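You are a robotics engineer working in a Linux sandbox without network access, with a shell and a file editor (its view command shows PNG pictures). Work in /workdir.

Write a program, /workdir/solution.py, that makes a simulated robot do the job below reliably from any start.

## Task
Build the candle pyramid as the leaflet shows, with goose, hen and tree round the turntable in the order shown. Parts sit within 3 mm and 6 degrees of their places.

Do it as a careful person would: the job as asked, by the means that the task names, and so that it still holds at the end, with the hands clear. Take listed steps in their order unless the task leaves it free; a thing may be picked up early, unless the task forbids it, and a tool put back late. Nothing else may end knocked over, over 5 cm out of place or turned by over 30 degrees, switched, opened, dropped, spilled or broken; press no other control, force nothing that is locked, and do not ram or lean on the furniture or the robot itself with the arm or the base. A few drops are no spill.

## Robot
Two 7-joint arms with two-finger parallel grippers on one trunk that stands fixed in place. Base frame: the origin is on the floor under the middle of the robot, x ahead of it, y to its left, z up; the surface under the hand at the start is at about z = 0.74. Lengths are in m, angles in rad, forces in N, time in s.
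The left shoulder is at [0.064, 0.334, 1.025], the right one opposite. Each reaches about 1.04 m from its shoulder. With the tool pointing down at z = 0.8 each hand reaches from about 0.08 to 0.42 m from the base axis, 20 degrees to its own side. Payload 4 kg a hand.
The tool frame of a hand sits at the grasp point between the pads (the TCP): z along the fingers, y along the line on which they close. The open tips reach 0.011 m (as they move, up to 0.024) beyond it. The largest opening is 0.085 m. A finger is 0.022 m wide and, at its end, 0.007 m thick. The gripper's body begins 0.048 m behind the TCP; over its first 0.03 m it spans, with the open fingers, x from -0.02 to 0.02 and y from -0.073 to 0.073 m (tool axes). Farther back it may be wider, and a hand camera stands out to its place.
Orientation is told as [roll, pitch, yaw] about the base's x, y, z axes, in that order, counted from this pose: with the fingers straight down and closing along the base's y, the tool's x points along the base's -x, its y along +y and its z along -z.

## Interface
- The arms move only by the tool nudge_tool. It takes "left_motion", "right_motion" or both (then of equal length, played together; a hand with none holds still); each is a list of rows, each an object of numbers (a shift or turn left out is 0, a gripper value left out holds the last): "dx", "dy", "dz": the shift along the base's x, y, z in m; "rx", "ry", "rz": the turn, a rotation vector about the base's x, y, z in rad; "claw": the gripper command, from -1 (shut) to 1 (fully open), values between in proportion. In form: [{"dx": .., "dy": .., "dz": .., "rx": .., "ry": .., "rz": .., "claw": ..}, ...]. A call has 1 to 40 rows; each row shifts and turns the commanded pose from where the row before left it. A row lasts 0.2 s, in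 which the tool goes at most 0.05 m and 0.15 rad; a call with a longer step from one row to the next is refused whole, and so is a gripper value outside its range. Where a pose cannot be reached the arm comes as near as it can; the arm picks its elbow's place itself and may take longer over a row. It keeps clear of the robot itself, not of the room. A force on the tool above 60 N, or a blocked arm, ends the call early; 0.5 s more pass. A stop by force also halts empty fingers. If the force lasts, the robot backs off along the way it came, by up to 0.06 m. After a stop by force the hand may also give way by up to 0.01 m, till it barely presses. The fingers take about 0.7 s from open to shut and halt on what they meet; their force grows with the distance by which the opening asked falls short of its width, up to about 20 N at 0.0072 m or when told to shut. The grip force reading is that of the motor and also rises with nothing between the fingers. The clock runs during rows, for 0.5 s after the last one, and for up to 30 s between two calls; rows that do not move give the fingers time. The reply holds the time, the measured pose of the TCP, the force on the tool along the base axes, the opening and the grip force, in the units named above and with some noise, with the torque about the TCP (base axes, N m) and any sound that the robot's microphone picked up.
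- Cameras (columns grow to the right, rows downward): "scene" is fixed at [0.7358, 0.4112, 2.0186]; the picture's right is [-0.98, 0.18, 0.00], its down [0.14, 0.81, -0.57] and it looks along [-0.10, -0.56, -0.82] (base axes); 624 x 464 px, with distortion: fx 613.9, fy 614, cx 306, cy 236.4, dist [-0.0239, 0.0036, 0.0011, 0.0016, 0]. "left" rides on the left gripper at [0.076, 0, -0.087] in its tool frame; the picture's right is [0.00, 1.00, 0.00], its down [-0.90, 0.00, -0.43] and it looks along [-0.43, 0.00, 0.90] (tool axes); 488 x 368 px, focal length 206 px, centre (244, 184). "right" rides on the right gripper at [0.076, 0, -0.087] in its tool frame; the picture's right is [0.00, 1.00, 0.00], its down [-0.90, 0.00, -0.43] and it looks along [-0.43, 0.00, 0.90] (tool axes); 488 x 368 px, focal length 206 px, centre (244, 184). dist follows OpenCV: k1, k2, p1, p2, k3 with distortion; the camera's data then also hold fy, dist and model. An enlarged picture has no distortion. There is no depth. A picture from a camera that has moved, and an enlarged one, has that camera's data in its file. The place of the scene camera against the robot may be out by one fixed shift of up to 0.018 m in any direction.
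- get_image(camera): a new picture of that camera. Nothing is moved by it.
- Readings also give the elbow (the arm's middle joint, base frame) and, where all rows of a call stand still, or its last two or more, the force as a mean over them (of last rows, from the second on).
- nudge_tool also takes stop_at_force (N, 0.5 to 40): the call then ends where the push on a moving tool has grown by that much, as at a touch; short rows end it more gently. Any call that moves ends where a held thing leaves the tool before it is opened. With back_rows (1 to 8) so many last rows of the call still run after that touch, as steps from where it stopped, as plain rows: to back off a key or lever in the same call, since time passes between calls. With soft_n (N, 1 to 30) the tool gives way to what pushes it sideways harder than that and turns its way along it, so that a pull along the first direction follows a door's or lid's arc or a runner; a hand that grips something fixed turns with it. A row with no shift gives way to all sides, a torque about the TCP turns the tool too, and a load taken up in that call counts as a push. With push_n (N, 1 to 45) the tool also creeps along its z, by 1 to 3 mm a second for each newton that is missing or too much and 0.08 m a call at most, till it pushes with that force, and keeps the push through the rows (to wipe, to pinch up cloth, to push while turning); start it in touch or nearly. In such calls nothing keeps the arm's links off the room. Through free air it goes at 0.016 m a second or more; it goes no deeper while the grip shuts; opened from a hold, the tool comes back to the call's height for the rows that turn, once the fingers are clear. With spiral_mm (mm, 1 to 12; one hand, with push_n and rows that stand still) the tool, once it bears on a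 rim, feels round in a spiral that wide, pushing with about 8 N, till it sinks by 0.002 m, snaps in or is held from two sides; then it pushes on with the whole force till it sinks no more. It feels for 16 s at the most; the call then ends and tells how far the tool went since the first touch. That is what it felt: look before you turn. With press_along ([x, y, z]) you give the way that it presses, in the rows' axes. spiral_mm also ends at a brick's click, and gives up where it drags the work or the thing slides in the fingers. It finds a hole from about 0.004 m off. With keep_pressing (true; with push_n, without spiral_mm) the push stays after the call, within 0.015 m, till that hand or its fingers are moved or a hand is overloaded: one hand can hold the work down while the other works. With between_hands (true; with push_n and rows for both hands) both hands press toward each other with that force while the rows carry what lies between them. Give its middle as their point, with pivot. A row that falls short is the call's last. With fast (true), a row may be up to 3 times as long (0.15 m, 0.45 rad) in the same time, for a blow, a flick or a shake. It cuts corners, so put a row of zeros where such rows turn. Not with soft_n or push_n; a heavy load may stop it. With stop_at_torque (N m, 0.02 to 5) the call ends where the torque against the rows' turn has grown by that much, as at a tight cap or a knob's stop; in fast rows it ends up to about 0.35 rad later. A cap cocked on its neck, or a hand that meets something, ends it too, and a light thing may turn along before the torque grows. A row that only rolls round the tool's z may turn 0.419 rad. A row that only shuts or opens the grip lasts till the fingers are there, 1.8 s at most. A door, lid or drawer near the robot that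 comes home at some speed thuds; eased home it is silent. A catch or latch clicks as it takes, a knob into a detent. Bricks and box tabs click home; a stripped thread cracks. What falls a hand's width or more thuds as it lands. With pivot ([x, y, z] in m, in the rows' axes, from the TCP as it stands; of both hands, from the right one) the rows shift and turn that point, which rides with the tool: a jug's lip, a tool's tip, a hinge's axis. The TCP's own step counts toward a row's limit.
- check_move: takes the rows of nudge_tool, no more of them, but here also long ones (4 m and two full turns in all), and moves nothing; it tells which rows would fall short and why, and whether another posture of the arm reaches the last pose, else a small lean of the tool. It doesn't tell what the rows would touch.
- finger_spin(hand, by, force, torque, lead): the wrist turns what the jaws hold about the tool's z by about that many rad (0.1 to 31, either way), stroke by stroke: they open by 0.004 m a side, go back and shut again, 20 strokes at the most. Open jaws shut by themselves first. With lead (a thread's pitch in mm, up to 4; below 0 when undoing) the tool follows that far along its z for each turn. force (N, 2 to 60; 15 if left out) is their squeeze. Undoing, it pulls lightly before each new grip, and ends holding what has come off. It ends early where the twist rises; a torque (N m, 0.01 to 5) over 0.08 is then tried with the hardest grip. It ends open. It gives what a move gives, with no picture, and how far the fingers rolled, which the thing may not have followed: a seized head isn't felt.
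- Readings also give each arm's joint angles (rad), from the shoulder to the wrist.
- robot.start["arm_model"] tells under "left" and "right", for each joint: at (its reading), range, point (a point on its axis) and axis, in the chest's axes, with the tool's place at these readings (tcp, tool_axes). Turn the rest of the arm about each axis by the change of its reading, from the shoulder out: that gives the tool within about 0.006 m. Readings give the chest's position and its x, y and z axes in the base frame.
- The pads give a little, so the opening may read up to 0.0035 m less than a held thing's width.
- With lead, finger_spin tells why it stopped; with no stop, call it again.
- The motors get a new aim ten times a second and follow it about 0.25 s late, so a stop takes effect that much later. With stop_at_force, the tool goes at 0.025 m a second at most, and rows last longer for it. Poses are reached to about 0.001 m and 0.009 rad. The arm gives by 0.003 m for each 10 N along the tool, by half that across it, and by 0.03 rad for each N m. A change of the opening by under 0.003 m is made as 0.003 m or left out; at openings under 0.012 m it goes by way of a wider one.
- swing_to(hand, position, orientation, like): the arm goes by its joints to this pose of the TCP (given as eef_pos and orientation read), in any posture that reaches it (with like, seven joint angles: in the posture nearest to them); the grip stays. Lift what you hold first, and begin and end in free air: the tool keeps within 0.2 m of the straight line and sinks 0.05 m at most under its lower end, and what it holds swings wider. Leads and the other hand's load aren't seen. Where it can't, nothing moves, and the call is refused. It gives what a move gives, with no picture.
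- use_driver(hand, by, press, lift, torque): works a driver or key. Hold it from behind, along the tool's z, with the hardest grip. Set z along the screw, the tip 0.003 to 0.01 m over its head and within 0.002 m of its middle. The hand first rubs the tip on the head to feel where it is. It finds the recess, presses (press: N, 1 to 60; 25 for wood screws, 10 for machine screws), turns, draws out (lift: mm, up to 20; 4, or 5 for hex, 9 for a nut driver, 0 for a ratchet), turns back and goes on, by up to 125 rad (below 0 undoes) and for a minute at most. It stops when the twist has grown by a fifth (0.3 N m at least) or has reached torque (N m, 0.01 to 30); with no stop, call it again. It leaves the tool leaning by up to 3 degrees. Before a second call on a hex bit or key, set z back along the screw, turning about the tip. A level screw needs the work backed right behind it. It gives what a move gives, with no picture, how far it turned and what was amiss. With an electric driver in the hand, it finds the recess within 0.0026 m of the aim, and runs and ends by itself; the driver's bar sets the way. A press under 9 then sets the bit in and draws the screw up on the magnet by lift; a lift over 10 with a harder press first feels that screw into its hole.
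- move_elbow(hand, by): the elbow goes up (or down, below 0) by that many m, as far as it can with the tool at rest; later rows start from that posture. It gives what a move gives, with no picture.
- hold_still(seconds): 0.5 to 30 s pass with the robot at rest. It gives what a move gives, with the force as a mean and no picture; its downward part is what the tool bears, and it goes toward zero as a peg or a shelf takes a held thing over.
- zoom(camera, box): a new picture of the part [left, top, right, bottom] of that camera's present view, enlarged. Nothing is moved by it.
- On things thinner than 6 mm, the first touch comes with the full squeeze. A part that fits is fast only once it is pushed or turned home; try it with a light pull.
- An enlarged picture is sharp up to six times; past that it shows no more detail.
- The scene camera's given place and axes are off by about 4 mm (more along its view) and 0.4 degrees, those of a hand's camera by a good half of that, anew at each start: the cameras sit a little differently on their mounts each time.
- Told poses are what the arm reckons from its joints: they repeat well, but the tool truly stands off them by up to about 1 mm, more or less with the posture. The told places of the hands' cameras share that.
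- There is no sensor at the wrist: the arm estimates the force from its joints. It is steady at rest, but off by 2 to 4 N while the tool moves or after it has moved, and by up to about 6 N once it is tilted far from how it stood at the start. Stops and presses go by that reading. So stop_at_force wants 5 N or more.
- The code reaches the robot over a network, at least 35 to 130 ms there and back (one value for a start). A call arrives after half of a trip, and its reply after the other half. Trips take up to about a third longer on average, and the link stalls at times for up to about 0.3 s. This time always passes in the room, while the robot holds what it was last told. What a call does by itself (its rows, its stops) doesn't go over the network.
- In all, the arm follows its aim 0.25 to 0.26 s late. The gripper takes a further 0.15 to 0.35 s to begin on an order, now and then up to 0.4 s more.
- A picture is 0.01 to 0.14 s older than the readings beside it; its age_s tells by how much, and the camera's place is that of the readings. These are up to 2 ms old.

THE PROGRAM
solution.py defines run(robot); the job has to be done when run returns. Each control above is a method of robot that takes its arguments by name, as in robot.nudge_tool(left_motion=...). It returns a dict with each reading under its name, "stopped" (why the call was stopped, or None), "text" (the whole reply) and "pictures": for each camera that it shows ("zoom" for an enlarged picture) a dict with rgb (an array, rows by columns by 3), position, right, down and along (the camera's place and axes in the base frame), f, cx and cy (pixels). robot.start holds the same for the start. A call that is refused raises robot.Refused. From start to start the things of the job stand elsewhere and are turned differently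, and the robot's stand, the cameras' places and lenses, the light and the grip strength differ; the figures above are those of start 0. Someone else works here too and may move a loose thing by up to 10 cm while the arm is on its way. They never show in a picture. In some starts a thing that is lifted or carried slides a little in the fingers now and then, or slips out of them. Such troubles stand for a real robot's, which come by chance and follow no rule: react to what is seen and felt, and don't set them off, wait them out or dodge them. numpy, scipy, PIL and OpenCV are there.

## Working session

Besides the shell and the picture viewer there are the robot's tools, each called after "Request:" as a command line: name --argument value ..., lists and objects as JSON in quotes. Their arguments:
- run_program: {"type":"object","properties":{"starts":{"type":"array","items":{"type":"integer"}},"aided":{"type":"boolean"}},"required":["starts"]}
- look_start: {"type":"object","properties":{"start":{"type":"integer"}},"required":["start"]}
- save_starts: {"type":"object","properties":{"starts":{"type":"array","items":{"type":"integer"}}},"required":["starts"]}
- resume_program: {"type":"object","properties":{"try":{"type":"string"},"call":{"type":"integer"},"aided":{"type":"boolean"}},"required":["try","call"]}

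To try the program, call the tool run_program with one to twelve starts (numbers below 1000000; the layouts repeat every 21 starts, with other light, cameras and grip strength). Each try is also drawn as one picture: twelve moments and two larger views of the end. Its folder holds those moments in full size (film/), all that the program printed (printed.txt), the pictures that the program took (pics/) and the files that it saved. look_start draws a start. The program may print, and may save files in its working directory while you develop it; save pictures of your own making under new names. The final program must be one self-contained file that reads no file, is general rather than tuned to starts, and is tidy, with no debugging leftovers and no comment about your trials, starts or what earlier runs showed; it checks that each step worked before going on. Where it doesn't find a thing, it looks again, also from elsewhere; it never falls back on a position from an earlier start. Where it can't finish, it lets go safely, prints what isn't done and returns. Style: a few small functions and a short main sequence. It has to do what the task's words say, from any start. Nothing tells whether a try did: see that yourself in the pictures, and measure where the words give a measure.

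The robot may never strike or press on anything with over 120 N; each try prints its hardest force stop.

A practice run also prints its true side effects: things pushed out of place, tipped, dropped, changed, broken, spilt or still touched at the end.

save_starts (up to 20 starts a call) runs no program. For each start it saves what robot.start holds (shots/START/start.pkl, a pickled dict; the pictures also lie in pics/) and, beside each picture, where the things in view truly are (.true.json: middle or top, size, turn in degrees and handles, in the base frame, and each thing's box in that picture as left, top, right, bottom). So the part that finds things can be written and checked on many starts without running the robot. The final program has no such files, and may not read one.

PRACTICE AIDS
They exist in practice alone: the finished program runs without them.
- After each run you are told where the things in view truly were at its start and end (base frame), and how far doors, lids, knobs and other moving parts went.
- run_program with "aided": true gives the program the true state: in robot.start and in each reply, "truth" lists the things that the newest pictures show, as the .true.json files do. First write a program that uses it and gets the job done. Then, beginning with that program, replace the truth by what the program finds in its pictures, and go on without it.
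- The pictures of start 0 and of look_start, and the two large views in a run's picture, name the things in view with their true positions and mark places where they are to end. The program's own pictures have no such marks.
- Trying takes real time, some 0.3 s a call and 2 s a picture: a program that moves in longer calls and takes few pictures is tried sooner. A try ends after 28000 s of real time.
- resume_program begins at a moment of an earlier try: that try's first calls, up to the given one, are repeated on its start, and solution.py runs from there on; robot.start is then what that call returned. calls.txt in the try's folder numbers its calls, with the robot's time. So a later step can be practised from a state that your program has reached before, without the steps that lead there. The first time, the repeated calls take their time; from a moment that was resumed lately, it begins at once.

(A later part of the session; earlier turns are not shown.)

```bash
cd /workdir; cat src/g_arm.py src/h_path.py src/i_grasp.py
```

```text
# ---------------------------------------------------------------- the robot's body

TOOL_DOWN = np.diag([-1.0, 1.0, -1.0])
FULL_OPENING = 0.085
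HAND_CAMERA = pose((0.076, 0, -0.087), axes=np.array([[0, -0.903, -0.4297], [1, 0, 0], [0, -0.4297, 0.903]]))
BALL = unit(np.random.default_rng(1).normal(size=(300, 3)))


def finger_tip(opening):
    """How far the finger tips reach beyond the TCP."""
    return np.sqrt(0.05715 ** 2 - (opening / 2 - 0.0049) ** 2) - 0.032


def link(start, end, radius, half_width):
    ends = np.vstack([polar(radius, np.arange(0, 360, 45))[:, :2] + at for at in (start, end)])
    return [Solid([(x, y, z) for x in (-half_width, half_width) for y, z in ends], OTHER, 4)]


@functools.cache
def hand_shape(opening_mm):
    half, tip = opening_mm / 2, finger_tip(opening_mm * MM) / MM
    solids = block((-20, 20), (-19, 19), (-80, -48), OTHER, spacing=4)
    solids += block((-30, 30), (-42, 42), (-105, -74), OTHER, 8, spacing=6)
    for side in (np.array([1, 1]), np.array([-1, 1])):
        inner, outer = np.array([half + 7.8, tip - 44.6]), np.array([half + 25.7, tip - 51])
        elbow = np.array([54.5 + 7.6 * half / 42.5, -63 - 24 * half / 42.5])
        solids += block((-11, 11), sorted(side[0] * np.array([half, half + 7])), (tip - 37.5, tip), OTHER)
        solids += link(side * (half + 7, tip - 24), side * outer, 6, 13.5) + link(side * inner, side * outer, 6, 13.5)
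        solids += link(side * (12.7, -76.6), side * inner, 6, 19.5) + link(side * outer, side * elbow, 6, 13.5)
        solids += link(side * (30.6, -83), side * elbow, 6, 10)
    return Shape(solids)


@functools.cache
def hand_points(opening_mm):
    """Places and radii of small balls on the hand's skin, close together at the finger tips."""
    shape = hand_shape(opening_mm)
    points = np.vstack([shape.corners, shape.skin[:, :3]])
    size = np.select([points[:, 2] > 0.002, points[:, 2] > -0.04], [0.003, 0.005], 0.009)
    keep = np.unique(np.c_[np.round(points / size[:, None]), size], axis=0, return_index=True)[1]
    return points[keep], 0.7 * (size[keep] - 0.003)


def whole_mm(opening):
    return 2 * round(opening / (2 * MM))


WRIST_BALLS = np.array([[0, 0, -0.115, 0.043], [0, 0, -0.145, 0.046], [0, 0, -0.175, 0.046], [0, 0, -0.21, 0.046],
                        [0.08, 0, -0.1, 0.034], [0.05, 0, -0.115, 0.025],
                        [-0.055, 0.022, -0.165, 0.028], [-0.055, -0.022, -0.165, 0.028]])


class Arm:
    """One arm: its kinematics, its latest readings and what it holds."""

    def __init__(self, start, side):
        model, chest = start["arm_model"][side], np.array(start["chest position"])
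        self.side, self.limits = side, np.array(model["range"])
        self.points, self.axes = np.array(model["point"]) + chest, unit(model["axis"])
        self.home = pose(model["tcp"] + chest, axes=Rotation.from_matrix(np.transpose(model["tool_axes"])).as_matrix())
        for j, angle in enumerate(model["at"]):
            back = pose(self.points[j], -angle * self.axes[j]) @ pose(-self.points[j])
            self.points[j:], self.axes[j:] = apply(back, self.points[j:]), self.axes[j:] @ back[:3, :3].T
            self.home = back @ self.home
        self.shoulder = np.r_[self.points[0, :2], self.points[1, 2]]
        self.lengths = np.diff(np.r_[self.points[[1, 3, 5], 2], self.home[2, 3]])
        self.camera = Camera(side, 3 * MM, 0.3 * DEG)
        self.held, self.grip, self.width = None, np.eye(4), 0.0
        self.read(start)
        self.aim = self.T

    def read(self, reply):
        get = lambda name: np.array(reply[f"{self.side}_{name}"])
        self.T = pose(get("eef_pos"), axes=Rotation.from_euler("xyz", get("orientation")).as_matrix() @ TOOL_DOWN)
        self.q, self.opening, self.force = get("joint angles"), float(get("gripper_width")), get("force")
        if self.held:
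            self.held.T = self.T @ self.grip

    def forward(self, q):
        """Tool poses, and the joints' places and axes, for a stack of postures."""
        R, shift, places, axes = np.eye(3), np.zeros((len(q), 3)), [], []
        for point, axis, angle in zip(self.points, self.axes, q.T[:, :, None, None]):
            places.append(R @ point + shift)
            K = np.cross(np.eye(3), axis)
            R = R @ (np.eye(3) + np.sin(angle) * K + (1 - np.cos(angle)) * K @ K)
            axes.append(R @ axis)
            shift = places[-1] - R @ point
        return pose(shift, axes=R) @ self.home, np.stack(places, 1), np.stack(axes, 1)

    def follow(self, q, T):
        """The postures next to q that put the tool at T, and whether they do within the joints' ranges."""
        q = np.broadcast_to(q, np.broadcast_shapes(q.shape, T.shape[:-2] + (7,))).reshape(-1, 7)
        for _ in range(7):
            tool, places, axes = self.forward(q)
            error = gap(tool, T)
            J = np.concatenate([np.cross(axes, tool[:, None, :3, 3] - places), axes], 2)
            step = (J @ np.linalg.solve(J.transpose(0, 2, 1) @ J + 1e-5 * np.eye(6), error[..., None]))[..., 0]
            q = q + step / np.maximum(1, norm(step) / 0.4)[:, None]
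        return q, (norm(error) < 5e-4) & (self.slack(q) > 0.06)

    def slack(self, q):
        return np.minimum(q - self.limits[:, 0], self.limits[:, 1] - q).min(-1)

    def postures(self, T):
        """Rough postures for a stack of tool poses, with what each costs (infinite: out of reach)."""
        upper, lower, hand = self.lengths
        reach = T[:, None, :3, 3] - hand * T[:, None, :3, 2] - self.shoulder
        bend = (norm(reach) ** 2 - upper ** 2 - lower ** 2) / (2 * upper * lower)
        elbow = np.arccos(np.clip(bend, -1, 1))
        lift = np.arctan2(lower * np.sin(elbow), upper + lower * bend)[..., None]
        swivel, out = np.linspace(-1.2, 1.2, 7), unit(reach)
        aside = unit(np.cross(Z, out))
        up = np.cos(swivel)[:, None] * np.cross(out, aside) + np.sin(swivel)[:, None] * aside
        z, y = np.cos(lift) * out + np.sin(lift) * up, np.cross(up, out)
        arm = np.stack([np.cross(y, z), y, z], -1)
        fore = arm @ pose(turn=elbow[..., None] * Y)[..., :3, :3]
        wrist = np.swapaxes(fore, -1, -2) @ T[:, None, :3, :3] @ self.home[:3, :3].T
        elbow = np.broadcast_to(elbow[..., None], z.shape[:2] + (1,))
        q = np.hstack([np.concatenate([zyz(arm, 1), elbow, zyz(wrist, k)], -1) for k in (1, -1)])
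        q *= np.sign(self.axes.sum(1))
        cost = (0.25 * np.tile(swivel, 2) ** 2 + 6 * np.maximum(0.4 - self.slack(q), 0)
                + 2 * np.maximum(0.35 - abs(q[..., 5]), 0) + 1.5 * np.maximum(0.6 - q[..., 3], 0))
        return q, np.where((self.slack(q) > 0.12) & (q[..., 3] > 0.25), cost, np.inf)

    def balls(self, q):
        """Middles and radii of balls that enclose the links and the wrist, for a stack of postures."""
        tool, places, _ = self.forward(q)
        runs = [(1, 3, 8), (3, 5, 7), (5, 6, 3)]
        middles = [places[:, a, None] + np.linspace(0.2 * (a == 1), 1, n, endpoint=False)[:, None]
                   * (places[:, b] - places[:, a])[:, None] for a, b, n in runs]
        radii = np.r_[np.repeat([0.065, 0.058, 0.055], [8, 7, 3]), WRIST_BALLS[:, 3]]
        return np.concatenate(middles + [apply(tool, WRIST_BALLS[:, :3])], 1), radii, tool

    def hand(self, opening=None):
        return hand_shape(whole_mm(self.opening if opening is None else opening))

    def cloud(self, q=None):
        """Points on the skin of the arm and its load."""
        middles, radii, tool = self.balls((self.q if q is None else q)[None])
        post = self.shoulder - np.outer(np.arange(0, 0.3, 0.04), Z)
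        balls = np.vstack([middles[0], post])[:, None] + np.r_[radii, [0.055] * len(post)][:, None, None] * BALL
        load = [apply(tool[0] @ self.grip, self.held.shape.skin[:, :3])] if self.held else []
        return np.vstack([balls.reshape(-1, 3), apply(tool[0], self.hand().skin[:, :3])] + load)


def body_of(arms, q=None):
    """The hands' shapes, and balls for the rest of the arms, as they stand now (or would in posture q)."""
    middles, radii, tools = zip(*[arm.balls((arm.q if q is None else q)[None]) for arm in arms])
    return [(arm.hand(), T[0]) for arm, T in zip(arms, tools)], np.hstack(middles)[0], 0.92 * np.hstack(radii)


def zyz(R, way):
    return np.stack([np.arctan2(way * R[..., 1, 2], way * R[..., 0, 2]), way * np.arccos(np.clip(R[..., 2, 2], -1, 1)),
                     np.arctan2(way * R[..., 2, 1], -way * R[..., 2, 0])], -1)


# ---------------------------------------------------------------- free space and paths

LEVERS = np.array([0.8, 0.8, 0.5, 0.6, 0.3, 0.33, 0.1])     # about how far a joint's turn of 1 rad takes the hand


class Space:
    """What an arm has to keep clear of: the table's top and a cloud of points."""

    def __init__(self, table, clouds):
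        self.table, self.tree = table, cKDTree(np.vstack(clouds), balanced_tree=False)

    def clearance(self, points, radii=0.0, limit=0.03):
        """The least room round each set of points (or balls), counted up to limit."""
        far = self.tree.query(points, distance_upper_bound=limit + np.max(radii))[0]
        return np.minimum((np.minimum(far, points[..., 2] - self.table) - radii).min(-1), limit)


class Body:
    """An arm with a given opening and load, thinned out for checking paths."""

    def __init__(self, arm, space, opening=None, load=None):
        self.arm, self.space = arm, space
        points = arm.hand(opening).skin[:, :3]
        if load is not None:
            points = np.vstack([points, load])
        self.points = points[np.unique(np.round(points / 0.012), axis=0, return_index=True)[1]]

    def room(self, q, limit=0.03):
        middles, radii, tool = self.arm.balls(q)
        return np.minimum(self.space.clearance(middles, radii, limit),
                          self.space.clearance(apply(tool, self.points), 4 * MM, limit))

    def waypoints(self, ends, rng):
        """Postures drawn back from either end, the same with the other end's wrist, and blends of them."""
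        steps = [[0, 0, 0.04], [0, 0, 0.1], [0, 0, 0.18], [-0.05, 0, 0.04], [-0.1, 0, 0.1], [-0.15, 0, 0.2]]
        nodes = []
        for q, far, T in zip(ends, ends[::-1], self.arm.forward(ends)[0]):
            out = unit((T[:3, 3] - self.arm.shoulder) * [1, 1, 0])
            tools = np.vstack([pose(np.array(steps) @ [out, np.cross(Z, out), Z]) @ T, T @ pose(np.outer((-0.04, -0.1), Z))])
            drawn, ok = self.arm.follow(q, tools)
            drawn = np.vstack([drawn[ok], q - np.outer((0.2, 0.45, 0.8), np.eye(7)[1])])
            nodes += [drawn, np.where(np.arange(7) < 4, drawn, far)]
        nodes = np.vstack(nodes)
        a, b = rng.choice(nodes, (2, 50))
        blends = a + rng.uniform(0, 1, (50, 1)) * (b - a) + rng.normal(size=a.shape) * rng.uniform(0, 0.4, (50, 1))
        return np.vstack([nodes, blends])

    def path(self, start, goal):
        """Postures that lead from start to goal by straight swings, or None."""
        rng, ends = np.random.default_rng(0), np.array([start, goal])
        margins = self.room(ends) - 2 * MM

        def free(q):
            need = np.minimum((margins + 0.04 * abs(q[:, None] - ends) @ LEVERS).min(1), TRAVEL_ROOM)
            return (self.room(q) >= need) & (self.arm.slack(q) > min(0.1, *self.arm.slack(ends)) - 0.01)

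        def passable(a, b):
            q = np.linspace(a, b, int(abs(b - a) @ LEVERS / 0.025) + 5)
            return all(free(q[k::4]).all() for k in (1, 3, 2, 0))

        if passable(start, goal):
            return [goal]
        nodes, known = ends, {(0, 1): False}
        for _ in range(3):
            fresh = self.waypoints(ends, rng)[0 if nodes is ends else -50:]
            nodes = np.vstack([nodes, fresh[free(fresh)]])
            cost = abs(nodes[:, None] - nodes).max(2) + 0.2 * norm(nodes[:, None] - nodes) + 0.5
            for _ in range(120):
                for (a, b), ok in known.items():
                    cost[a, b] = cost[b, a] = cost[a, b] if ok else np.inf
                total, before = dijkstra(cost, indices=0, return_predecessors=True)
                if np.isinf(total[1]):
                    break
                route = [1]
                while route[0]:
                    route.insert(0, before[route[0]])
                for edge in zip(route, route[1:]):
                    if not known.setdefault(edge, known.get(edge) or passable(*nodes[list(edge)])):
                        break
                else:
                    return list(nodes[route[1:]])
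        return None


# ---------------------------------------------------------------- ways to hold the parts

def holds(point, width, tilts, cost=0.0, bites=(10,), across=Y, up=Z):
    """Grasps at a point of a part: they close along across and come from up, tilted about across.

    The bite is how far the finger tips reach past the point. Rows are tool pose, width and cost.
    """
    rows = []
    for tilt, side, bite in itertools.product(tilts, (1, -1), bites):
        y, z = side * unit(across), -pose(turn=unit(across) * tilt * DEG)[:3, :3] @ unit(up)
        tool = pose(np.multiply(point, MM) - z * (finger_tip(width * MM) - bite * MM),
                    axes=np.array([np.cross(y, z), y, z]).T)
        rows.append((tool, width * MM, cost + 0.06 * max(0, 7 - bite)))
    return rows


def rolled(degrees):
    """Closing line and way in of a grasp that is rolled about the part's x."""
    R = pose(turn=X * degrees * DEG)[:3, :3]
    return dict(across=R @ Y, up=R @ Z)


def tilts(low, high):
    return range(low, high + 1, 15)


def bird_holds(width, height):
    rows = holds((0, 0, 3), 22, tilts(90, 180), 1.5, (4,), X, Z) + holds((0, 0, 3), 22, tilts(-180, -90), 1.5, (4,), X, Z)
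    for roll in (0, 15, -15, 30, -30, 45, -45, 65, -65, 90, -90):
        girth = 2 * np.hypot(width * np.cos(roll * DEG), height * np.sin(roll * DEG))
        for x in (-1, -7):
            rows += holds((x, 0, 21), girth, range(-60, 61, 20), 0.008 * abs(roll) - 0.03 * x, (6,), **rolled(roll))
    return rows


def vane_holds():
    rows = holds((14, 0, 5), 10.2, tilts(-75, 75), 0, (3.5,)) + holds((14, 0, 5), 10.2, tilts(135, 180), 1, (3.5,))
    for roll in (90, -90):
        rows += holds((16, 0, 5.25), 10.5, tilts(-60, 45), 1, (1, 3.5), **rolled(roll))
    for x, cost in ((55, 1.2), (88, 1.5)):
        rows += holds((x, 0, 5), 2.5, range(0, 360, 20), cost, (8,), **rolled(BLADE_ROLL + 90))
    return rows


def grasp_rows(kind):
    """A kind's grasps, and how many times a turn about its z repeats them."""
    if kind == "turntable":
        return sum((holds((0, 0, z), 8, tilts(0, 135), c) for z, c in ((70, 0), (105, 0.1), (148, 0.3))), []), 24
    if kind == "column":
        return (holds((0, 0, 64), 15.4, tilts(45, 135)) + holds((0, 0, 114.7), 19, tilts(0, 120), 0.3)
                + holds((0, 0, 14.5), 19, tilts(60, 180), 1)), 24
    if kind == "candle":
        return sum((holds((0, 0, z), 14, tilts(0, 180), c) for z, c in ((14, 0.5), (42, 0), (61, 0.1))), []), 24
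    if kind == "yoke":
        return sum((holds((0, y, 6), 18, tilts(-180, 165), 0.2 * (y > 40), (2, 4.5), X) for y in (33, 44)), []), 3
    if kind == "hub":
        return holds((0, 0, 42), 15.8, tilts(0, 105), 0, (6, 11)) + holds((0, 0, 17), 62, tilts(0, 180), 0.6, (7,)), 24
    if kind == "tree":
        crown = [holds((0, 0, 37), 26.8, tilts(0, 105), 0.008 * abs(r), (7,), **rolled(r)) for r in (0, 25, -25)]
        return sum(crown, []) + holds((0, 0, 3), 22, tilts(90, 180), 1.5, (4,)), 24
    if kind == "vane":
        return vane_holds(), 1
    return bird_holds(*{"goose": (9.9, 8.2), "hen": (8.4, 8.7)}[kind]), 1


@functools.cache
def grasps_of(kind):
    """Tool poses in the part's frame, widths and costs of the grasps that suit it, and their symmetry."""
    rows, repeats = grasp_rows(kind)
    skin = SHAPES[kind].skin[:, :3]
    space = Space(-1, [skin])

    def suits(tool, width, _):
        local, tip = apply(inv(tool), skin), finger_tip(width)
        between = (abs(local[:, 0]) < 0.011) & (local[:, 2] < tip) & (local[:, 2] > tip - 0.0375)
        points, radii = hand_points(whole_mm(width + GRIP_PLAY))
        return (between.any() and abs(local[between, 1]).max() < width / 2 + 0.7 * MM
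                and space.clearance(apply(backed(tool), points), radii).min() > GRIP_ROOM)

    tools, widths, costs = map(np.array, zip(*[row for row in rows if suits(*row)]))
    return tools, widths, costs, yawed(np.arange(repeats) * 2 * np.pi / repeats)


def backed(tool, shares=(0, 0.15, 0.35, 0.65, 1)):
    return tool @ pose(np.outer(shares, -STAND_OFF * Z))


class Access:
    """What it costs an arm to get at tool poses (a row of them for each grasp) and to lift from there.

    The costs start out hopeful; settle checks the best pose of one row in full.
    """

    def __init__(self, arm, space, tools, widths, lift, costs=0.0):
        self.arm, self.space, self.tools, self.widths, self.lift = arm, space, tools, widths, lift
        self.cost, self.posture = np.full(tools.shape[:2], np.inf), {}
        free = norm(tools[..., :3, 3] - arm.lengths[2] * tools[..., :3, 2] - arm.shoulder) < arm.lengths[:2].sum()
        free[free] = space.clearance(apply(tools[free], WRIST_BALLS[:, :3]), WRIST_BALLS[:, 3], 0.004) > 0.003
        for k in np.nonzero(free.any(1))[0]:
            points, radii = (v[::23] for v in hand_points(whole_mm(widths[k] + GRIP_PLAY)))
            free[k, free[k]] = space.clearance(apply(tools[k, free[k]], points), radii, 0.003) > GRIP_ROOM
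        if free.any():
            self.cost[free] = self.postures(tools[free])[1].min(1)
        self.cost += costs

    def postures(self, tools):
        q, cost = self.arm.postures(tools)
        return q, cost + 0.12 * abs(q - self.arm.q).max(-1)

    def settle(self, k):
        """Check the best pose of row k; returns whether that had been done before."""
        m = self.cost[k].argmin()
        if (k, m) in self.posture:
            return True
        tool, (points, radii) = self.tools[k, m], hand_points(whole_mm(self.widths[k] + GRIP_PLAY))
        way = np.vstack([backed(tool), pose(np.outer((0.15, 0.4, 0.7, 1), self.lift)) @ tool])
        hand = apply(way, points)
        room = self.space.clearance(hand, radii, 0.01).min()
        (q,), (cost,) = self.postures(tool[None])
        for j in np.argsort(cost)[:3] if room > GRIP_ROOM else ():
            postures, ok = self.arm.follow(q[j], way[[0, 4, 8]])
            if np.isfinite(cost[j]) and ok.all() and self.space.clearance(*self.arm.balls(postures)[:2]).min() > 0.006:
                self.cost[k, m] += cost[j] - cost.min() + 60 * (0.01 - room) + np.maximum(0.3 - postures[:, 3], 0).sum()
                self.posture[k, m] = postures
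                return False
        self.cost[k, m] = np.inf
        return False

    def best(self, k):
        """Index, tool pose and postures (at the part, backed off, lifted) of row k's best pose."""
        m = self.cost[k].argmin()
        return m, self.tools[k, m], self.posture[k, m]


class Exchange:
    """What it costs to pass a part from each grasp to each other one, checked in full as it is asked for."""

    def __init__(self, tools, widths, turns):
        self.tools, self.widths, self.turns, self.checked = tools, widths, turns, {}
        self.takers = turns @ tools[:, None]
        balls = np.vstack([WRIST_BALLS[[0, 2, 4]], [[0, 0, -0.07, 0.03], [0, 0, -0.02, 0.02], [0, 0, 0.012, 0.011]]])
        places = apply(self.takers, balls[:, :3])
        self.cost = np.empty((len(tools),) + self.takers.shape[:2])
        for k, tool in enumerate(tools):
            room = (norm(places[:, :, None] - apply(tool, balls[:, :3])[:, None]) - balls[:, 3] - balls[:, 3:]).min((2, 3))
            facing = self.takers[..., :3, 2] @ tool[:3, 2]
            self.cost[k] = np.where((room > 0) & (facing < 0.4), 0.4 * (1 + facing) + 25 * np.maximum(0.03 - room, 0), np.inf)

    def settle(self, k, j):
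        m = self.cost[k, j].argmin()
        if (k, j, m) in self.checked:
            return True
        (giver, pad), (taker, radii) = (hand_points(whole_mm(self.widths[i] + GRIP_PLAY)) for i in (k, j))
        wrist = (WRIST_BALLS[:, None, :3] + WRIST_BALLS[:, 3, None, None] * BALL[:100]).reshape(-1, 3)
        space = Space(-1, [apply(backed(self.tools[k], (0, 0.4, 1)), np.vstack([giver, wrist])).reshape(-1, 3)])
        way = backed(self.takers[j, m], (0, 0.4, 1))
        room = min(space.clearance(apply(way, taker), radii).min(),
                   space.clearance(apply(way, WRIST_BALLS[:, :3]), WRIST_BALLS[:, 3]).min())
        self.cost[k, j, m] += 30 * (0.03 - room) if room > HANDS_ROOM else np.inf
        self.checked[k, j, m] = True
        return False


def cheapest_chain(first, last, costs, exchange, passes):
    """The grasps, one after the other, that take a part from first to last with so many passes; and their cost."""
    for _ in range(2500):
        totals, steps = [first.cost.min(1) + costs], exchange.cost.min(2) + costs if passes else None
        for _ in range(passes):
            totals.append((totals[-1][:, None] + steps).min(0))
        end = totals[-1] + last.cost.min(1)
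        chain = [end.argmin()]
        if np.isinf(end[chain[0]]):
            break
        for total in totals[-2::-1]:
            chain.insert(0, (total + steps[:, chain[0]]).argmin())
        if first.settle(chain[0]) and last.settle(chain[-1]) and all(map(exchange.settle, chain, chain[1:]) if passes else ()):
            return end.min(), chain
    return np.inf, None
```

```bash
cd /workdir; cat src/j_rig.py src/k_task.py
```

```text
# ---------------------------------------------------------------- moving and looking

class Trouble(Exception):
    """A step did not go as planned."""


class Rig:
    """The robot, and the things known to be round it."""

    def __init__(self, robot):
        self.robot, self.table, self.things = robot, TABLE, []
        self.headroom = 0.24
        self.arms = [Arm(robot.start, side) for side in ("left", "right")]
        self.scene = Camera("scene", 12 * MM, 0.5 * DEG)
        self.lenses = {name: dict(picture) for name, picture in robot.start["pictures"].items()}

    def call(self, control, **arguments):
        try:
            reply = getattr(self.robot, control)(**arguments)
        except self.robot.Refused as refusal:
            raise Trouble(f"{control} was refused: {refusal}") from None
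        for arm in self.arms:
            if f"{arm.side}_eef_pos" in reply:
                arm.read(reply)
        return reply

    def other(self, arm):
        return self.arms[arm is self.arms[0]]

    def clouds(self, without=()):
        return [apply(t.T, t.shape.skin[:, :3]) for t in self.things if t not in without]

    def body(self, arm):
        """The arm as it is now, among everything else as it is now."""
        space = Space(self.table + self.headroom, self.clouds([arm.held]) + [self.other(arm).cloud()])
        return Body(arm, space, load=apply(arm.grip, arm.held.shape.skin[:, :3]) if arm.held else None)

    def swing(self, arm, path):
        """Go through these postures, in swings short enough to keep the tool near a straight line."""
        for q in path:
            tools = arm.forward(np.linspace(arm.q, q, 21))[0]
            way, T = tools[:, :3, 3], tools[-1]
            straight = norm(way - np.linspace(way[0], way[-1], 21)).max() < 0.15
            if straight and way[:, 2].min() > way[[0, -1], 2].min() - 0.03 and self.swung(arm, q, T):
                continue
            if abs(q - arm.q).max() > 0.25:
                self.swing(arm, np.linspace(arm.q, q, 3)[1:])
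            elif stopped := self.slide(arm, T, pace=0.02):
                raise Trouble(f"the {arm.side} arm was stopped on its way: {stopped}")

    def swung(self, arm, q, T):
        """One swing; False if the robot will not make it."""
        angles = Rotation.from_matrix(T[:3, :3] @ TOOL_DOWN).as_euler("xyz")
        try:
            reply = self.call("swing_to", hand=arm.side, position=T[:3, 3].tolist(), orientation=angles.tolist(),
                              like=q.tolist())
        except Trouble as trouble:
            self.note("refused", str(trouble)[:60])
            return False
        arm.aim = arm.T if reply["stopped"] else T
        if reply["stopped"]:
            raise Trouble(f"the {arm.side} arm was stopped on its way: {reply['stopped']}")
        return True

    def slide(self, arm, *goals, opening=None, pace=0.03, **options):
        """Move the tool through these poses in straight lines; returns why it was stopped, if it was."""
        rows, poses = [], (arm.aim,) + goals
        for start, goal in zip(poses, goals):
            step = gap(start, goal)
            count = int(max(norm(step[:3]) / pace, norm(step[3:]) / (4 * pace))) + 1
            rows += [dict(zip(("dx", "dy", "dz", "rx", "ry", "rz"), (step / count).tolist())) for _ in range(count)]
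        if opening is not None:
            rows = rows or [{}]
            rows[0]["claw"] = float(np.clip(2 * opening / FULL_OPENING - 1, -1, 1))
        for first in range(0, len(rows), 40):
            stopped = self.call("nudge_tool", **{f"{arm.side}_motion": rows[first:first + 40]}, **options)["stopped"]
            if stopped:
                break
        arm.aim = arm.T if stopped or norm(gap(arm.T, poses[-1])[:3]) > 5 * MM else poses[-1]
        return stopped

    def snap(self, arm, points=None):
        """A picture from a hand's camera (or, with no arm, the scene's), enlarged to frame these points."""
        camera = arm.camera if arm else self.scene
        lens = self.lenses[camera.name]
        whole = View(lens, camera)
        if arm:
            whole.told = arm.T @ HAND_CAMERA
        low, high = np.zeros(2), whole.size.astype(float)
        if points is not None:
            pixels = np.clip(whole.project(points)[0], 0, whole.size)
            half = whole.size / 2 * np.clip((np.ptp(pixels, axis=0) / whole.size).max(), 1 / 6, 1)
            middle = np.clip((pixels.min(0) + pixels.max(0)) / 2, half, whole.size - half)
            low, high = middle - half, middle + half
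        reply = self.call("zoom", camera=camera.name, box=np.r_[low, high].round(1).tolist())
        return View(reply["pictures"]["zoom"], camera, body_of(self.arms))

    def note(self, *_):
        pass

    def in_the_way(self, arm, cloud):
        return Body(arm, Space(-1, [cloud])).room(arm.q[None], ARMS_ROOM + MM)[0] < ARMS_ROOM

    def go(self, arm, goal, onward=()):
        """Swing an arm to a posture; the other arm, if it is free, makes way for that and for the onward ones."""
        other, taken = self.other(arm), np.vstack([arm.cloud(q) for q in (goal, *onward)])
        path = None if not other.held and self.in_the_way(other, taken) else self.body(arm).path(arm.q, goal)
        if not path and not other.held:
            self.park(other, taken)
            path = self.body(arm).path(arm.q, goal)
        if not path:
            raise Trouble(f"no way was found for the {arm.side} arm")
        self.swing(arm, path)

    def travel(self, arm, tools, costs=0.0, taken=None):
        """Take the tool to the best of these poses that it can get to and that is clear of the taken space."""
        body = self.body(arm)
        q, cost = arm.postures(tools)
        cost = cost + np.reshape(costs, (-1, 1)) + 0.4 * abs(q - arm.q).max(-1)
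        order = np.argsort(cost, axis=None)[:min(2400, np.isfinite(cost).sum())]
        kept = Body(arm, Space(-1, [self.other(arm).cloud() if taken is None else taken]))
        tries = 0
        for batch in np.array_split(order, len(order) // 24 + 1) if len(order) else ():
            goals, ok = arm.follow(q.reshape(-1, 7)[batch], tools[batch // q.shape[1]])
            ok &= (body.room(goals) > TRAVEL_ROOM) & (kept.room(goals, ARMS_ROOM + MM) > ARMS_ROOM)
            if ok.any():
                if path := body.path(arm.q, goals[ok][0]):
                    return self.swing(arm, path)
                if (tries := tries + 1) > 3:
                    break
        raise Trouble(f"no way was found for the {arm.side} arm")

    def park(self, arm, taken=None):
        """Draw an arm back to its own side, high up and where it hides little from the scene's camera."""
        places = arm.shoulder + polar(0.36, np.sign(arm.shoulder[1]) * np.arange(-20, 81, 20), 0.03)
        turns = pose(turn=np.outer((0, -0.6), Y))[:, None] @ yawed(np.arange(0, 360, 30) * DEG)
        tools = pose(places[:, None, None], axes=turns[..., :3, :3] @ TOOL_DOWN).reshape(-1, 4, 4)
        eye, along = (np.array(self.lenses["scene"][key]) for key in ("position", "along"))
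        ways = unit((self.things[0].T[:3, 3] - eye) if self.things else along)
        aside = np.arccos(unit(tools[:, :3, 3] - 0.15 * tools[:, :3, 2] - eye) @ ways)
        self.travel(arm, tools, 8 * np.maximum(0.55 - aside, 0), taken)

    def meeting(self, giver, tool, width):
        """Postures in which the giver holds its part out and the other hand stands off a grasp of it."""
        taker, rng = self.other(giver), np.random.default_rng(0)
        ground = np.array([t.T[:3, 3] for t in self.things if t is not giver.held and t.kind != "leaflet"])
        places = (rng.dirichlet([1, 1, 1], 4000)[..., None] * rng.choice(ground, (4000, 3))).sum(1)
        places[:, 2] = self.table + rng.uniform(0.1, 0.36, len(places))
        parts = pose(places, axes=Rotation.random(len(places), rng).as_matrix())
        tools = [parts @ inv(giver.grip), parts @ tool]
        options = [arm.postures(T) for arm, T in zip((giver, taker), tools)]
        costs = [cost + 0.2 * abs(q - arm.q).max(-1) for arm, (q, cost) in zip((giver, taker), options)]
        total = costs[0].min(1) + costs[1].min(1) + 4 * (places[:, 2] - self.table)
        space = Space(self.table, self.clouds([giver.held]))
        load = apply(giver.grip, giver.held.shape.skin[:, :3])
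        bodies = Body(giver, space, load=load), Body(taker, space, width + GRIP_PLAY)
        for i in np.argsort(total)[:min(300, np.isfinite(total).sum())]:
            found = [arm.follow(q[i, cost[i].argmin()], backed(T[i], (0, 1)))
                     for arm, (q, _), cost, T in zip((giver, taker), options, costs, tools)]
            if all(ok.all() and body.room(q).min() > TRAVEL_ROOM for body, (q, ok) in zip(bodies, found)):
                (a, radii), (b, _) = (arm.balls(q[:1])[:2] for arm, (q, _) in zip((giver, taker), found))
                if (norm(a[0, :18, None] - b[0]) - radii[:18, None] - radii).min() > 0.03:
                    return found[0][0][0], found[1][0]
        raise Trouble(f"no place was found to pass the {giver.held.kind} from hand to hand")


def viewpoints(target, distance, ways, raised=15):
    """Tool poses whose camera sees the target from these directions, a little above the picture's middle."""
    ways = unit(np.atleast_2d(ways))
    across = unit(np.cross(Z, ways) + 1e-6 * Y)
    eyes = pose(target + distance * ways, axes=np.stack([across, np.cross(across, ways), -ways], -1))
    rolls = yawed(np.arange(0, 360, 30) * DEG) @ pose(turn=-raised * DEG * X) @ inv(HAND_CAMERA)
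    return (eyes[:, None] @ rolls).reshape(-1, 4, 4)


def bearing(azimuth, elevation):
    return polar(np.cos(np.multiply(elevation, DEG)), azimuth, np.sin(np.multiply(elevation, DEG)))


# ---------------------------------------------------------------- seats

LOOSE = np.repeat([3 * MM, 4 * DEG], 3)
STEADY = np.array([2 * MM, 2 * MM, 1 * MM, 0.2 * DEG, 0.2 * DEG, 1 * DEG])
PIVOTED = np.array([2 * MM, 2 * MM, 1 * MM, 2 * DEG, 2 * DEG, 10 * DEG])

# How far a part goes into (or over) what takes it, and how many turns about its z are as good.
FITS = {"turntable": (14, 24), "goose": (4, 1), "hen": (4, 1), "tree": (4, 24), "column": (12, 24), "yoke": (47, 3),
        "candle": (16, 24), "hub": (16, 24), "vane": (19, 1)}


class Seat:
    """A place for a part of some kind on another thing."""

    def __init__(self, kind, anchor, at, yaw=0):
        self.kind, self.anchor, self.local = kind, anchor, pose(np.multiply(at, MM), Z * yaw * DEG)
        self.depth, self.repeats = FITS[kind][0] * MM, FITS[kind][1]

    def poses(self):
        return self.anchor.T @ self.local @ yawed(np.arange(self.repeats) * 2 * np.pi / self.repeats)

    def nearest(self, T, height=0.0):
        """The pose at this height over the seat that is turned most like T."""
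        R = (inv(self.anchor.T @ self.local) @ T)[:3, :3]
        yaw, step = np.arctan2(R[1, 0] - R[0, 1], R[0, 0] + R[1, 1]), 2 * np.pi / self.repeats
        return self.anchor.T @ self.local @ pose(height * Z, Z * (yaw if self.repeats > 6 else step * round(yaw / step)))

    def error(self, T):
        """Shift and turn of a part at T from the seat, in the seat's axes."""
        return gap(np.eye(4), inv(self.nearest(T)) @ T)


# ---------------------------------------------------------------- measuring

def carry(rig, anchor, change):
    for thing in rig.things:
        if thing.seat and thing.seat.anchor is anchor:
            thing.T = change @ thing.T
            carry(rig, thing, change)


def refit(rig, things, views, spreads, **options):
    before = [thing.T for thing in things]
    errors = fit(things, views, spreads, rig.things, **options)
    for thing, T in zip(things, before):
        carry(rig, thing, thing.T @ inv(T))
    for arm in rig.arms:
        if arm.held in things:
            arm.grip = inv(arm.T) @ arm.held.T
    return errors


def outline(thing, grow=1.25):
    middle = thing.shape.middle
    return apply(thing.T, middle + grow * (thing.shape.corners - middle))


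def watch(rig, worker, postures, seat):
    """Bring the other arm's camera to where it will see a part over its seat, from another side than the worker's."""
    arm, tool = rig.other(worker), worker.forward(postures[:1])[0][0]
    part = Thing(worker.held.kind, pose(seat.depth * seat.anchor.T[:3, 2]) @ tool @ worker.grip)
    points, normals = near_seat(part, seat)
    middle, things = points.mean(0), [part] + [t for t in rig.things if t is not worker.held]
    sight, body = unit((tool @ HAND_CAMERA)[:3, 3] - middle), body_of([worker], postures[0])
    taken = np.vstack([worker.cloud(q) for q in postures])

    def cost(eye):
        way = unit(eye - middle)
        seen = in_sight(eye, points[normals @ way > 0.1], things, body).mean()
        return 4 * (1 - seen) + 3 * (way @ sight) ** 2 + 3 * norm(eye - middle) + way[2] ** 2

    ways = bearing(*grid(range(0, 360, 20), (22, 38, 55)).T)
    eyes = [(distance, way) for distance in (0.27, 0.36, 0.48) for way in ways]
    tools = np.array([viewpoints(middle, *eye) for eye in eyes])
    costs = arm.postures(tools.reshape(-1, 4, 4))[1].min(1).reshape(len(eyes), -1)
    costs = np.array([cost(middle + distance * way) if np.isfinite(c).any() else np.inf
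                      for (distance, way), c in zip(eyes, costs)])
    camera = arm.T @ HAND_CAMERA
    x, y, z = apply(inv(camera), middle[None])[0]
    framed = abs(x) < 0.8 * z and -0.65 * z < y < 0.15 * z
    if not framed or cost(camera[:3, 3]) > costs.min() + 1.2 or rig.in_the_way(arm, taken):
        try:
            rig.travel(arm, tools.reshape(-1, 4, 4), np.repeat(costs, tools.shape[1]), taken)
        except Trouble:
            rig.note("no observer")


def near_seat(thing, seat):
    """Points and normals on a part and its anchor round the joint between them."""
    joint = seat.nearest(thing.T, seat.depth / 2)[:3, 3]
    rows = []
    for t in (thing, seat.anchor):
        skin = np.c_[apply(t.T, t.shape.skin[:, :3]), t.shape.skin[:, 3:6] @ t.T[:3, :3].T]
        skin = skin[norm(skin[:, :3] - joint) < max(0.035, 0.6 * thing.shape.radius)]
        rows.append(skin[::len(skin) // 60 + 1])
    return np.hsplit(np.vstack(rows), 2)


def measure(rig, thing, seat, reach=3 * MM):
    """Fit a part and its anchor in the same pictures; returns the part's error from its seat."""
    points = np.vstack([outline(thing), seat.nearest(thing.T)[:3, 3] + 0.05 * BALL])
    views = [rig.snap(arm, points) for arm in (*rig.arms, None)]
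    refit(rig, [thing, seat.anchor], views, [LOOSE, STEADY if seat.anchor.kind == "base" else PIVOTED], reach=reach)
    error = seat.error(thing.T)
    rig.note("measure", thing, seat.anchor, views, error)
    return error


# ---------------------------------------------------------------- planning a part's way

def lift_of(thing):
    """How a part is first moved: out of a socket along its axis, else straight up."""
    return 0.035 * (thing.T[:3, 2] if thing.T[2, 2] > np.cos(6 * DEG) else Z)


def plan(rig, thing, seats):
    """The arms and grasps, in their order, that bring a part to one of the seats."""
    tools, widths, costs, turns = grasps_of(thing.kind)
    holder = next((arm for arm in rig.arms if arm.held is thing), None)
    if holder:
        tools, widths, costs = np.vstack([tools, [inv(holder.grip)]]), np.r_[widths, holder.width], np.r_[costs, 0]
    space = Space(rig.table, rig.clouds([thing]))
    places = np.vstack([seat.poses() for seat in seats])
    lift = places[0, :3, 2] * (seats[0].depth + HOVER)

    @functools.cache
    def first(arm):
        if holder:
            return Holding(len(tools), arm is holder)
        return Access(arm, space, thing.T @ turns @ tools[:, None], widths, lift_of(thing))

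    last = functools.cache(lambda arm: Access(arm, space, places @ tools[:, None], widths, lift))
    exchange = functools.cache(lambda: Exchange(tools, widths, turns))
    best = np.inf, None
    for passes in range(3):
        for arm in [holder] if holder else rig.arms:
            end = rig.other(arm) if passes % 2 else arm
            if best[0] > passes * PASS_COST:
                cost, chain = cheapest_chain(first(arm), last(end), costs, exchange() if passes else None, passes)
                best = min(best, (cost + passes * PASS_COST, arm, end, chain), key=lambda b: b[0])
    if np.isinf(best[0]):
        raise Trouble(f"no way was found to bring the {thing.kind} to its place")
    cost, arm, end, chain = best
    rig.note("plan", thing, cost, arm.side, chain, widths[chain])
    if not holder:
        return functools.partial(pick, rig, arm, thing, widths[chain[0]], *first(arm).best(chain[0])[1:])
    if len(chain) > 1:
        taker = exchange().takers[chain[1], exchange().cost[chain[0], chain[1]].argmin()]
        return functools.partial(hand_over, rig, arm, widths[chain[1]], taker)
    index, _, postures = last(arm).best(chain[0])
    return functools.partial(put, rig, arm, seats[index // seats[0].repeats], postures)


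class Holding:
    """Stands in for an Access where the part is in the hand already, by the last of the grasps."""

    def __init__(self, count, held):
        self.cost = np.where(held & (np.arange(count) == count - 1), 0, np.inf)[:, None]

    def settle(self, _):
        return True


# ---------------------------------------------------------------- handling the parts

def close_on(rig, arm, thing, width, tool):
    """From a stand-off, move in to a grasp (given in the part's frame) and shut the fingers."""
    goal = thing.T @ tool
    rig.slide(arm, *backed(goal, (0.8, 0.25)))
    if stopped := rig.slide(arm, goal, pace=0.005, stop_at_force=10):
        rig.slide(arm, *backed(arm.T, [0.8]))
        raise Trouble(f"the fingers met something on the way to the {thing.kind}: {stopped}")
    rig.note("at grasp", gap(arm.T, goal))
    rig.slide(arm, opening=0)
    rig.note("closed", arm.opening, width, arm.force)
    arm.held, arm.grip, arm.width = thing, inv(arm.T) @ thing.T, width


def let_go(rig, arm):
    rig.slide(arm, opening=arm.width + GRIP_PLAY)
    arm.held = None
    rig.slide(arm, *backed(arm.aim, [0.3]), pace=0.01)
    rig.slide(arm, *backed(arm.aim, [0.7]))


def pick(rig, arm, thing, width, tool, postures):
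    tool = inv(thing.T) @ tool
    rig.slide(arm, opening=width + GRIP_PLAY)
    rig.go(arm, postures[1], postures[::2])
    views = [rig.snap(camera, outline(thing, 1.5)) for camera in (arm, None)]
    before = thing.T
    refit(rig, [thing], views, [LOOSE])
    rig.note("look", thing, views, gap(before, thing.T))
    lift = lift_of(thing)
    close_on(rig, arm, thing, width, tool)
    rig.slide(arm, pose(lift) @ arm.aim, pace=0.01)
    rig.note("lifted", arm.opening, arm.force)


def hand_over(rig, giver, width, tool):
    taker, thing = rig.other(giver), giver.held
    giving, taking = rig.meeting(giver, tool, width)
    rig.slide(taker, opening=width + GRIP_PLAY)
    rig.go(giver, giving)
    rig.go(taker, taking[1])
    views = [rig.snap(camera, outline(thing, 1.5)) for camera in (*rig.arms, None)]
    before = thing.T
    refit(rig, [thing], views, [LOOSE])
    rig.note("look", thing, views, gap(before, thing.T))
    close_on(rig, taker, thing, width, tool)
    let_go(rig, giver)


def put(rig, arm, seat, postures):
    thing = arm.held
    watch(rig, arm, postures, seat)
    rig.go(arm, postures[2])
    watch(rig, arm, postures, seat)
    measure(rig, thing, seat)
    for _ in range(5):
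        for _ in range(3):
            rig.slide(arm, seat.nearest(thing.T, seat.depth + 3 * MM) @ inv(arm.grip), pace=0.01)
            measure(rig, thing, seat)
            off = seat.error(arm.aim @ arm.grip)
            rig.note("aim", off)
            if norm(off[:2]) < 0.5 * MM and norm(off[3:]) < 1 * DEG:
                break
        goals = [seat.nearest(thing.T, h) @ inv(arm.grip) for h in (seat.depth + 1.5 * MM, -0.5 * MM)]
        stopped = rig.slide(arm, *goals, pace=0.002, stop_at_force=6)
        rig.note("down", stopped, seat.error(thing.T), arm.force)
        if measure(rig, thing, seat)[2] < 2 * MM or thing.kind in ("hub", "candle"):
            break
    else:
        raise Trouble(f"the {thing.kind} would not go in")
    let_go(rig, arm)
    thing.seat = seat
    measure(rig, thing, seat)


def install(rig, thing, seats):
    for _ in range(6):
        plan(rig, thing, seats)()
        if thing.seat:
            return


def all_of(rig, kind):
    return [thing for thing in rig.things if thing.kind == kind]


def seats_for(rig, kind):
    """The seats that a part of this kind may take."""
    (base,), (turntable,), (hub,) = (all_of(rig, k) for k in ("base", "turntable", "hub"))
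    if kind == "turntable":
        return [Seat(kind, base, 31 * Z)]
    if kind == "column":
        return [Seat(kind, base, polar(SOCKET_CIRCLE, a, 31.8)) for a in THIRDS]
    if kind == "yoke":
        return [Seat(kind, base, 148.8 * Z)]
    if kind == "candle":
        return [Seat(kind, base, polar(CUP_CIRCLE, a + 180, 32)) for a in THIRDS]
    if kind == "hub":
        return [Seat(kind, turntable, 148.3 * Z)]
    if kind == "vane":
        return [Seat(kind, hub, polar(HOLE_CIRCLE, a, 28.1), a) for a in SIXTHS]
    angles = THIRDS
    for other in FIGURES:
        if seat := all_of(rig, other)[0].seat:
            angles = [np.arctan2(*seat.local[1::-1, 3]) / DEG + 120 * (FIGURES.index(kind) - FIGURES.index(other))]
    return [Seat(kind, turntable, polar(RING_CIRCLE, a, 22), a + 90) for a in angles]


def free_seats(rig, kind):
    taken = [t.seat.local[:3, 3] for t in all_of(rig, kind) if t.seat]
    return [seat for seat in seats_for(rig, kind) if all(norm(seat.local[:3, 3] - at) > MM for at in taken)]


FIGURES = ("goose", "hen", "tree")
STEPS = ("turntable",) + FIGURES + ("column", "yoke", "candle", "hub", "vane")
```

```bash
cd /workdir; cat dev/lib.py dev/s1.py dev/g5.py dev/ed.py; cat tools.py | head -80
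```

```text
"""dev loader: exec all src files into the caller's namespace"""
import glob,sys,pickle,time
sys.path.insert(0,'/workdir')
from tools import load,truth,save,montage
for _f in sorted(glob.glob('/workdir/src/*.py')): exec(compile(open(_f).read(),_f,'exec'))
np.set_printoptions(precision=4,suppress=True,linewidth=170)
KIND={'pyramid base':'base','turned column':'column','pyramid candle':'candle','pyramid turntable':'turntable','wooden goose':'goose','wooden hen':'hen','wooden apple tree':'tree','pyramid yoke':'yoke','vane hub':'hub','pyramid vane':'vane'}
def rough_things(tr):
    out=[]
    for t in tr:
        k=KIND[t['name']];sh=SHAPES[k];T=pose(t['centre'],Z*t['yaw']*DEG)
        mid=sh.middle*[0,0,1] if k in('goose','hen') else sh.middle
        out.append(Thing(k,T@pose(-mid)))
    return out
class Rec:
    """wraps the robot: records calls and zoom pictures"""
    def __init__(s,robot): s.r=robot;s.start=robot.start;s.Refused=robot.Refused;s.log=[];s.tag='';s.last=robot.start
    def __getattr__(s,n):
        def f(**k):
            t0=time.time()
            try: r=getattr(s.r,n)(**k)
            except s.r.Refused as e: s.log.append((n,k,{'refused':str(e)},s.tag,0));raise
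            s.log.append((n,k,r,s.tag,time.time()-t0))
            if 'clock' in r and 'left_eef_pos' in r: s.last=r
            return r
        return f
    def dump(s): pickle.dump((s.start,s.log),open('log.pkl','wb'))
def fmt(x):
    if isinstance(x,Thing): return f'{x.kind}({x.match:.2f})'
    if isinstance(x,np.ndarray) and x.shape==(6,): return '['+' '.join(f'{v:.1f}' for v in x[:3]*1000)+' | '+' '.join(f'{v:.1f}' for v in x[3:]/DEG)+']'
    if isinstance(x,(float,np.floating)): return f'{x:.4g}'
    if isinstance(x,list) and x and isinstance(x[0],View): return 'v'+','.join(str(getattr(v,'n','?')) for v in x)
    if isinstance(x,list): return '['+' '.join(map(fmt,x))+']'
    return str(x)
class DevRig(Rig):
    """prints notes, numbers the views and keeps the believed world at each note"""
    def __init__(s,robot): Rig.__init__(s,robot);s.nv=0;s.notes=[];s.out=open('notes.txt','w');s.t0=time.process_time()
    def snap(s,*a,**k):
        v=Rig.snap(s,*a,**k);v.n=s.nv;s.nv+=1;return v
    def note(s,*a):
        r=s.robot;line=f"{len(getattr(r,'log',()))} t={getattr(r,'last',{}).get('clock',0):.0f} c={time.process_time()-s.t0:.0f} "+' '.join(map(fmt,a));s.out.write(line+'\n');s.out.flush()
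        vs=next((x for x in a if isinstance(x,list) and x and isinstance(x[0],View)),[])
        s.notes.append(dict(line=line,clock=getattr(r,'last',{}).get('clock',0),seats=[t.seat and (s.things.index(t.seat.anchor),t.seat.local) for t in s.things],hands=[(a.held and s.things.index(a.held),a.grip,a.width,a.aim) for a in s.arms],views=[v.n for v in vs],things=[(t.kind,t.T.copy()) for t in s.things],focus=[s.things.index(x) for x in a if isinstance(x,Thing) and x in s.things],fix={c.name:c.fix for c in [x.camera for x in s.arms]+[s.scene]}))
    def dump(s): s.robot.dump();pickle.dump(s.notes,open('notes.pkl','wb'))
def E(x,y,z,*a): return pose((x,y,z),axes=Rotation.from_euler('xyz',a or (0,0,0),degrees=True).as_matrix())
def world2():
    W=[('base',E(.7006,.1316,.74,0,0,-90)),('turntable',E(.5522,.5329,.7406,-18.07,-9.02,46.9)@pose(3*MM*Z)),('yoke',E(.7999,.4666,.7473,-3.78,-6.54,-124.75)),
     ('goose',E(.5462,.1027,.74,0,0,131.3)),('hen',E(.534,.045,.74,0,0,37.7)),('tree',E(.6065,-.3096,.74)),('hub',E(.6005,-.4068,.74,0,0,78.7)),
     ('stand',E(.6391,.3448,.74)),('rack',E(.7002,-.1952,.74)),('block',E(.5991,.5226,.74,0,0,3.7)),('tripod',E(.7837,.3712,.74,0,0,32.2)),('leaflet',E(.9415,.088,.74))]
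    W+=[('column',E(.6697,y,.7546)) for y in(.2897,.3447,.4)]+[('candle',E(.6092,y,.7537)) for y in(.29,.345,.4)]
    W+=[('vane',E(.7005,y,.7736,-3.2,0,0)) for y in(-.0576,-.1126,-.2226)]+[('vane',E(.8982,-.0398,.7521,-64.6,0,-100.8)),('vane',E(.6104,-.1311,.752,-64,0,50.8)),('vane',E(.5281,-.1701,.752,-64,0,79.4))]
    return [Thing(k,T) for k,T in W]

class Fake:
    """kinematics only"""
    class Refused(Exception): pass
    def __init__(s,start): s.start=start;s.arms={k:Arm(start,k) for k in('left','right')};s.clock=0
    def reply(s):
        r={'stopped':None,'clock':s.clock}
        for k,a in s.arms.items():
            r.update({k+'_eef_pos':a.T[:3,3],k+'_orientation':Rotation.from_matrix(a.T[:3,:3]@TOOL_DOWN).as_euler('xyz'),k+'_joint angles':a.q,k+'_gripper_width':a.opening,k+'_force':np.zeros(3),k+'_finger_force':0})
        return r
    def swing_to(s,hand,position,orientation,like):
        a=s.arms[hand];s.clock+=.7+abs(a.q-like).max()/.34;a.q=np.array(like);a.T=a.forward(a.q[None])[0][0];return s.reply()
    def nudge_tool(s,**k):
        for h,a in s.arms.items():
            for row in k.get(h+'_motion',()):
                a.T=moved(a.T,np.array([row.get(n,0) for n in('dx','dy','dz','rx','ry','rz')],float));q,ok=a.follow(a.q,a.T[None]);a.q=q[0];s.clock+=.2
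                if not ok[0]: print('   !! unreachable row',h,a.q.round(2))
                if 'claw' in row: a.opening=(row['claw']+1)/2*.085;s.clock+=.8
        s.clock+=.6;return s.reply()
    def zoom(s,camera,box):
        p=dict(s.start['pictures'][camera]);p['rgb']=np.zeros((8,8,3),np.uint8);s.clock+=.15
        return {'pictures':{'zoom':p},'stopped':None}
exec(open('/workdir/dev/lib.py').read())
import traceback
def run(robot):
    rec=Rec(robot);rig=DevRig(rec)
    try:
        for arm in rig.arms: rig.park(arm)
        rec.tag='first';wide=[rig.snap(a) for a in(None,*rig.arms)]
        B=find('base',wide,[],rig.table,np.array([.55,0,0]),.9);rig.note('base',B,B.score,B.T[:3,3])
        C=B.T[:3,3]+[0,0,.02];rec.tag='scene';sv=rig.snap(None,C+.2*BALL);V=[];rig.things=[B]
        for arm in rig.arms:
            for side in(-45,45):
                if look_from(rig,arm,C,side,58,.46):
                    rec.tag='base';V.append(rig.snap(arm,C+.17*BALL));rec.tag='wide';wide.append(rig.snap(arm))
                else: rig.note('no look',arm.side)
            rig.park(arm)
        B=find('base',V,[],rig.table,C,.06);rig.note('base',B,B.score,B.T[:3,3])
        fit([B],V,[FLAT],reach=6*MM,calibrate=True);align_scene(B,sv);rig.things=[B]
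        rig.note('calib',B,V,*[gap(np.eye(4),c.fix) for c in [a.camera for a in rig.arms]+[rig.scene]])
        rec.tag='wide';wide.append(rig.snap(None))
        rig.things.append(find_leaflet(wide,[B],rig.table,C));rig.note('leaflet',rig.things[1])
        S=spots(rig,wide,C,.62);rig.note('spots',[str(s[:2].round(2)) for s in S]);rec.tag='tile'
        for s in S+[C]: rig.snap(None,s+.17*BALL)
        for arm in rig.arms:
            mine=sorted([s for s in S if nearer_arm(rig,s) is arm],key=lambda s:norm(s-C))
            for k,s in enumerate(mine):
                for side in((40,),(-40,))[k%2]+((-40,40)[k%2],)*(k==len(mine)-1):
                    if not look_from(rig,arm,s,side,58,.46): rig.note('no look',arm.side);continue
                    for o in S+[C]:
                        if norm(o-s)<.33: rig.snap(arm,o+.17*BALL*[1,1,.5])
            if mine: rig.park(arm)
        rig.note('end')
    except Exception: traceback.print_exc(file=sys.stdout)
    finally: rig.dump()
exec(open('/workdir/dev/g4.py').read().split('if __name__')[0])
def mid(t):
    P=apply(t.T,t.shape.hull);return (P.min(0)+P.max(0))/2
def err(t,s):
    tr=[x for x in truth(s%21) if KIND[x['name']]==t.kind]
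    if not tr: return '-'
    c=[apply(t.T,t.shape.middle[None])[0],mid(t)];return '%.0f'%(1000*min(norm(p-x['centre']) for x in tr for p in c))
class Stub:
    def __init__(s): s.table=.74;s.lines=[]
    def note(s,*a): s.lines.append(' '.join(map(fmt,a)))
def overlay(V,K,name):
    ims=[];used=set()
    for t in K:
        if t.kind in('base','leaflet','column','candle'): continue
        m=apply(t.T,t.shape.middle[None])[0];vs=views_of(t,V,1)
        if not vs: continue
        v=vs[0];p,d=v.project(m);r=int(1.2*t.shape.radius*v.f/d)+4;im=np.pad(draw(v,[t],2,K),((2*r,2*r),(2*r,2*r),(0,0)));p=(2*p+2*r).astype(int)
        im=cv2.resize(im[p[1]-2*r:p[1]+2*r,p[0]-2*r:p[0]+2*r],(200,200),interpolation=cv2.INTER_AREA);cv2.putText(im,f'{t.kind} {t.match:.2f}',(3,14),0,.5,(0,255,0),1);ims.append(im)
    save(name,montage(ims,8))
if __name__=='__main__':
  for n,s in eval(sys.argv[1]):
    V,B,_=surveyed(n,s);Wd=[v for v in V if v.tag in('first','wide')];rig=Stub();K=rig.things=[B];t0=time.time();K.append(find_leaflet(Wd,K,.74,B.T[:3,3]))
    close=[v for v in V if v.tag in('tile','base','scene')];take_stock(rig,close+Wd,close)
    print(s,round(time.time()-t0),'s',' | '.join(f'{t.kind[:4]} {t.score-t.match:.2f}+{t.match:.2f} e{err(t,s)}' for t in K[2:]));pickle.dump([(t.kind,t.T) for t in K],open(f'/workdir/tmp/world{s}.pkl','wb'))
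    open(f'/workdir/tmp/stock{s}.txt','w').write('\n'.join(rig.lines));overlay(close,K,f'/workdir/tmp/o{s}.png')
import re
def sub(f,a,b,n=1):
    s=open(f).read(); assert s.count(a)>=1,(f,a); open(f,'w').write(s.replace(a,b,n))
import pickle,cv2,numpy as np,json
def load(s): return pickle.load(open(f'/workdir/shots/{s}/start.pkl','rb'))
def truth(s,c='scene'): return json.load(open(f'/workdir/shots/{s}/pics/000_{c}.true.json'))['things']
def save(n,rgb): cv2.imwrite(n,rgb[...,::-1])
def montage(ims,cols):
    h=max(i.shape[0] for i in ims);w=max(i.shape[1] for i in ims)
    rows=(len(ims)+cols-1)//cols
    M=np.zeros((rows*h,cols*w,3),np.uint8)
    for k,i in enumerate(ims): M[k//cols*h:k//cols*h+i.shape[0],k%cols*w:k%cols*w+i.shape[1]]=i
    return M
```

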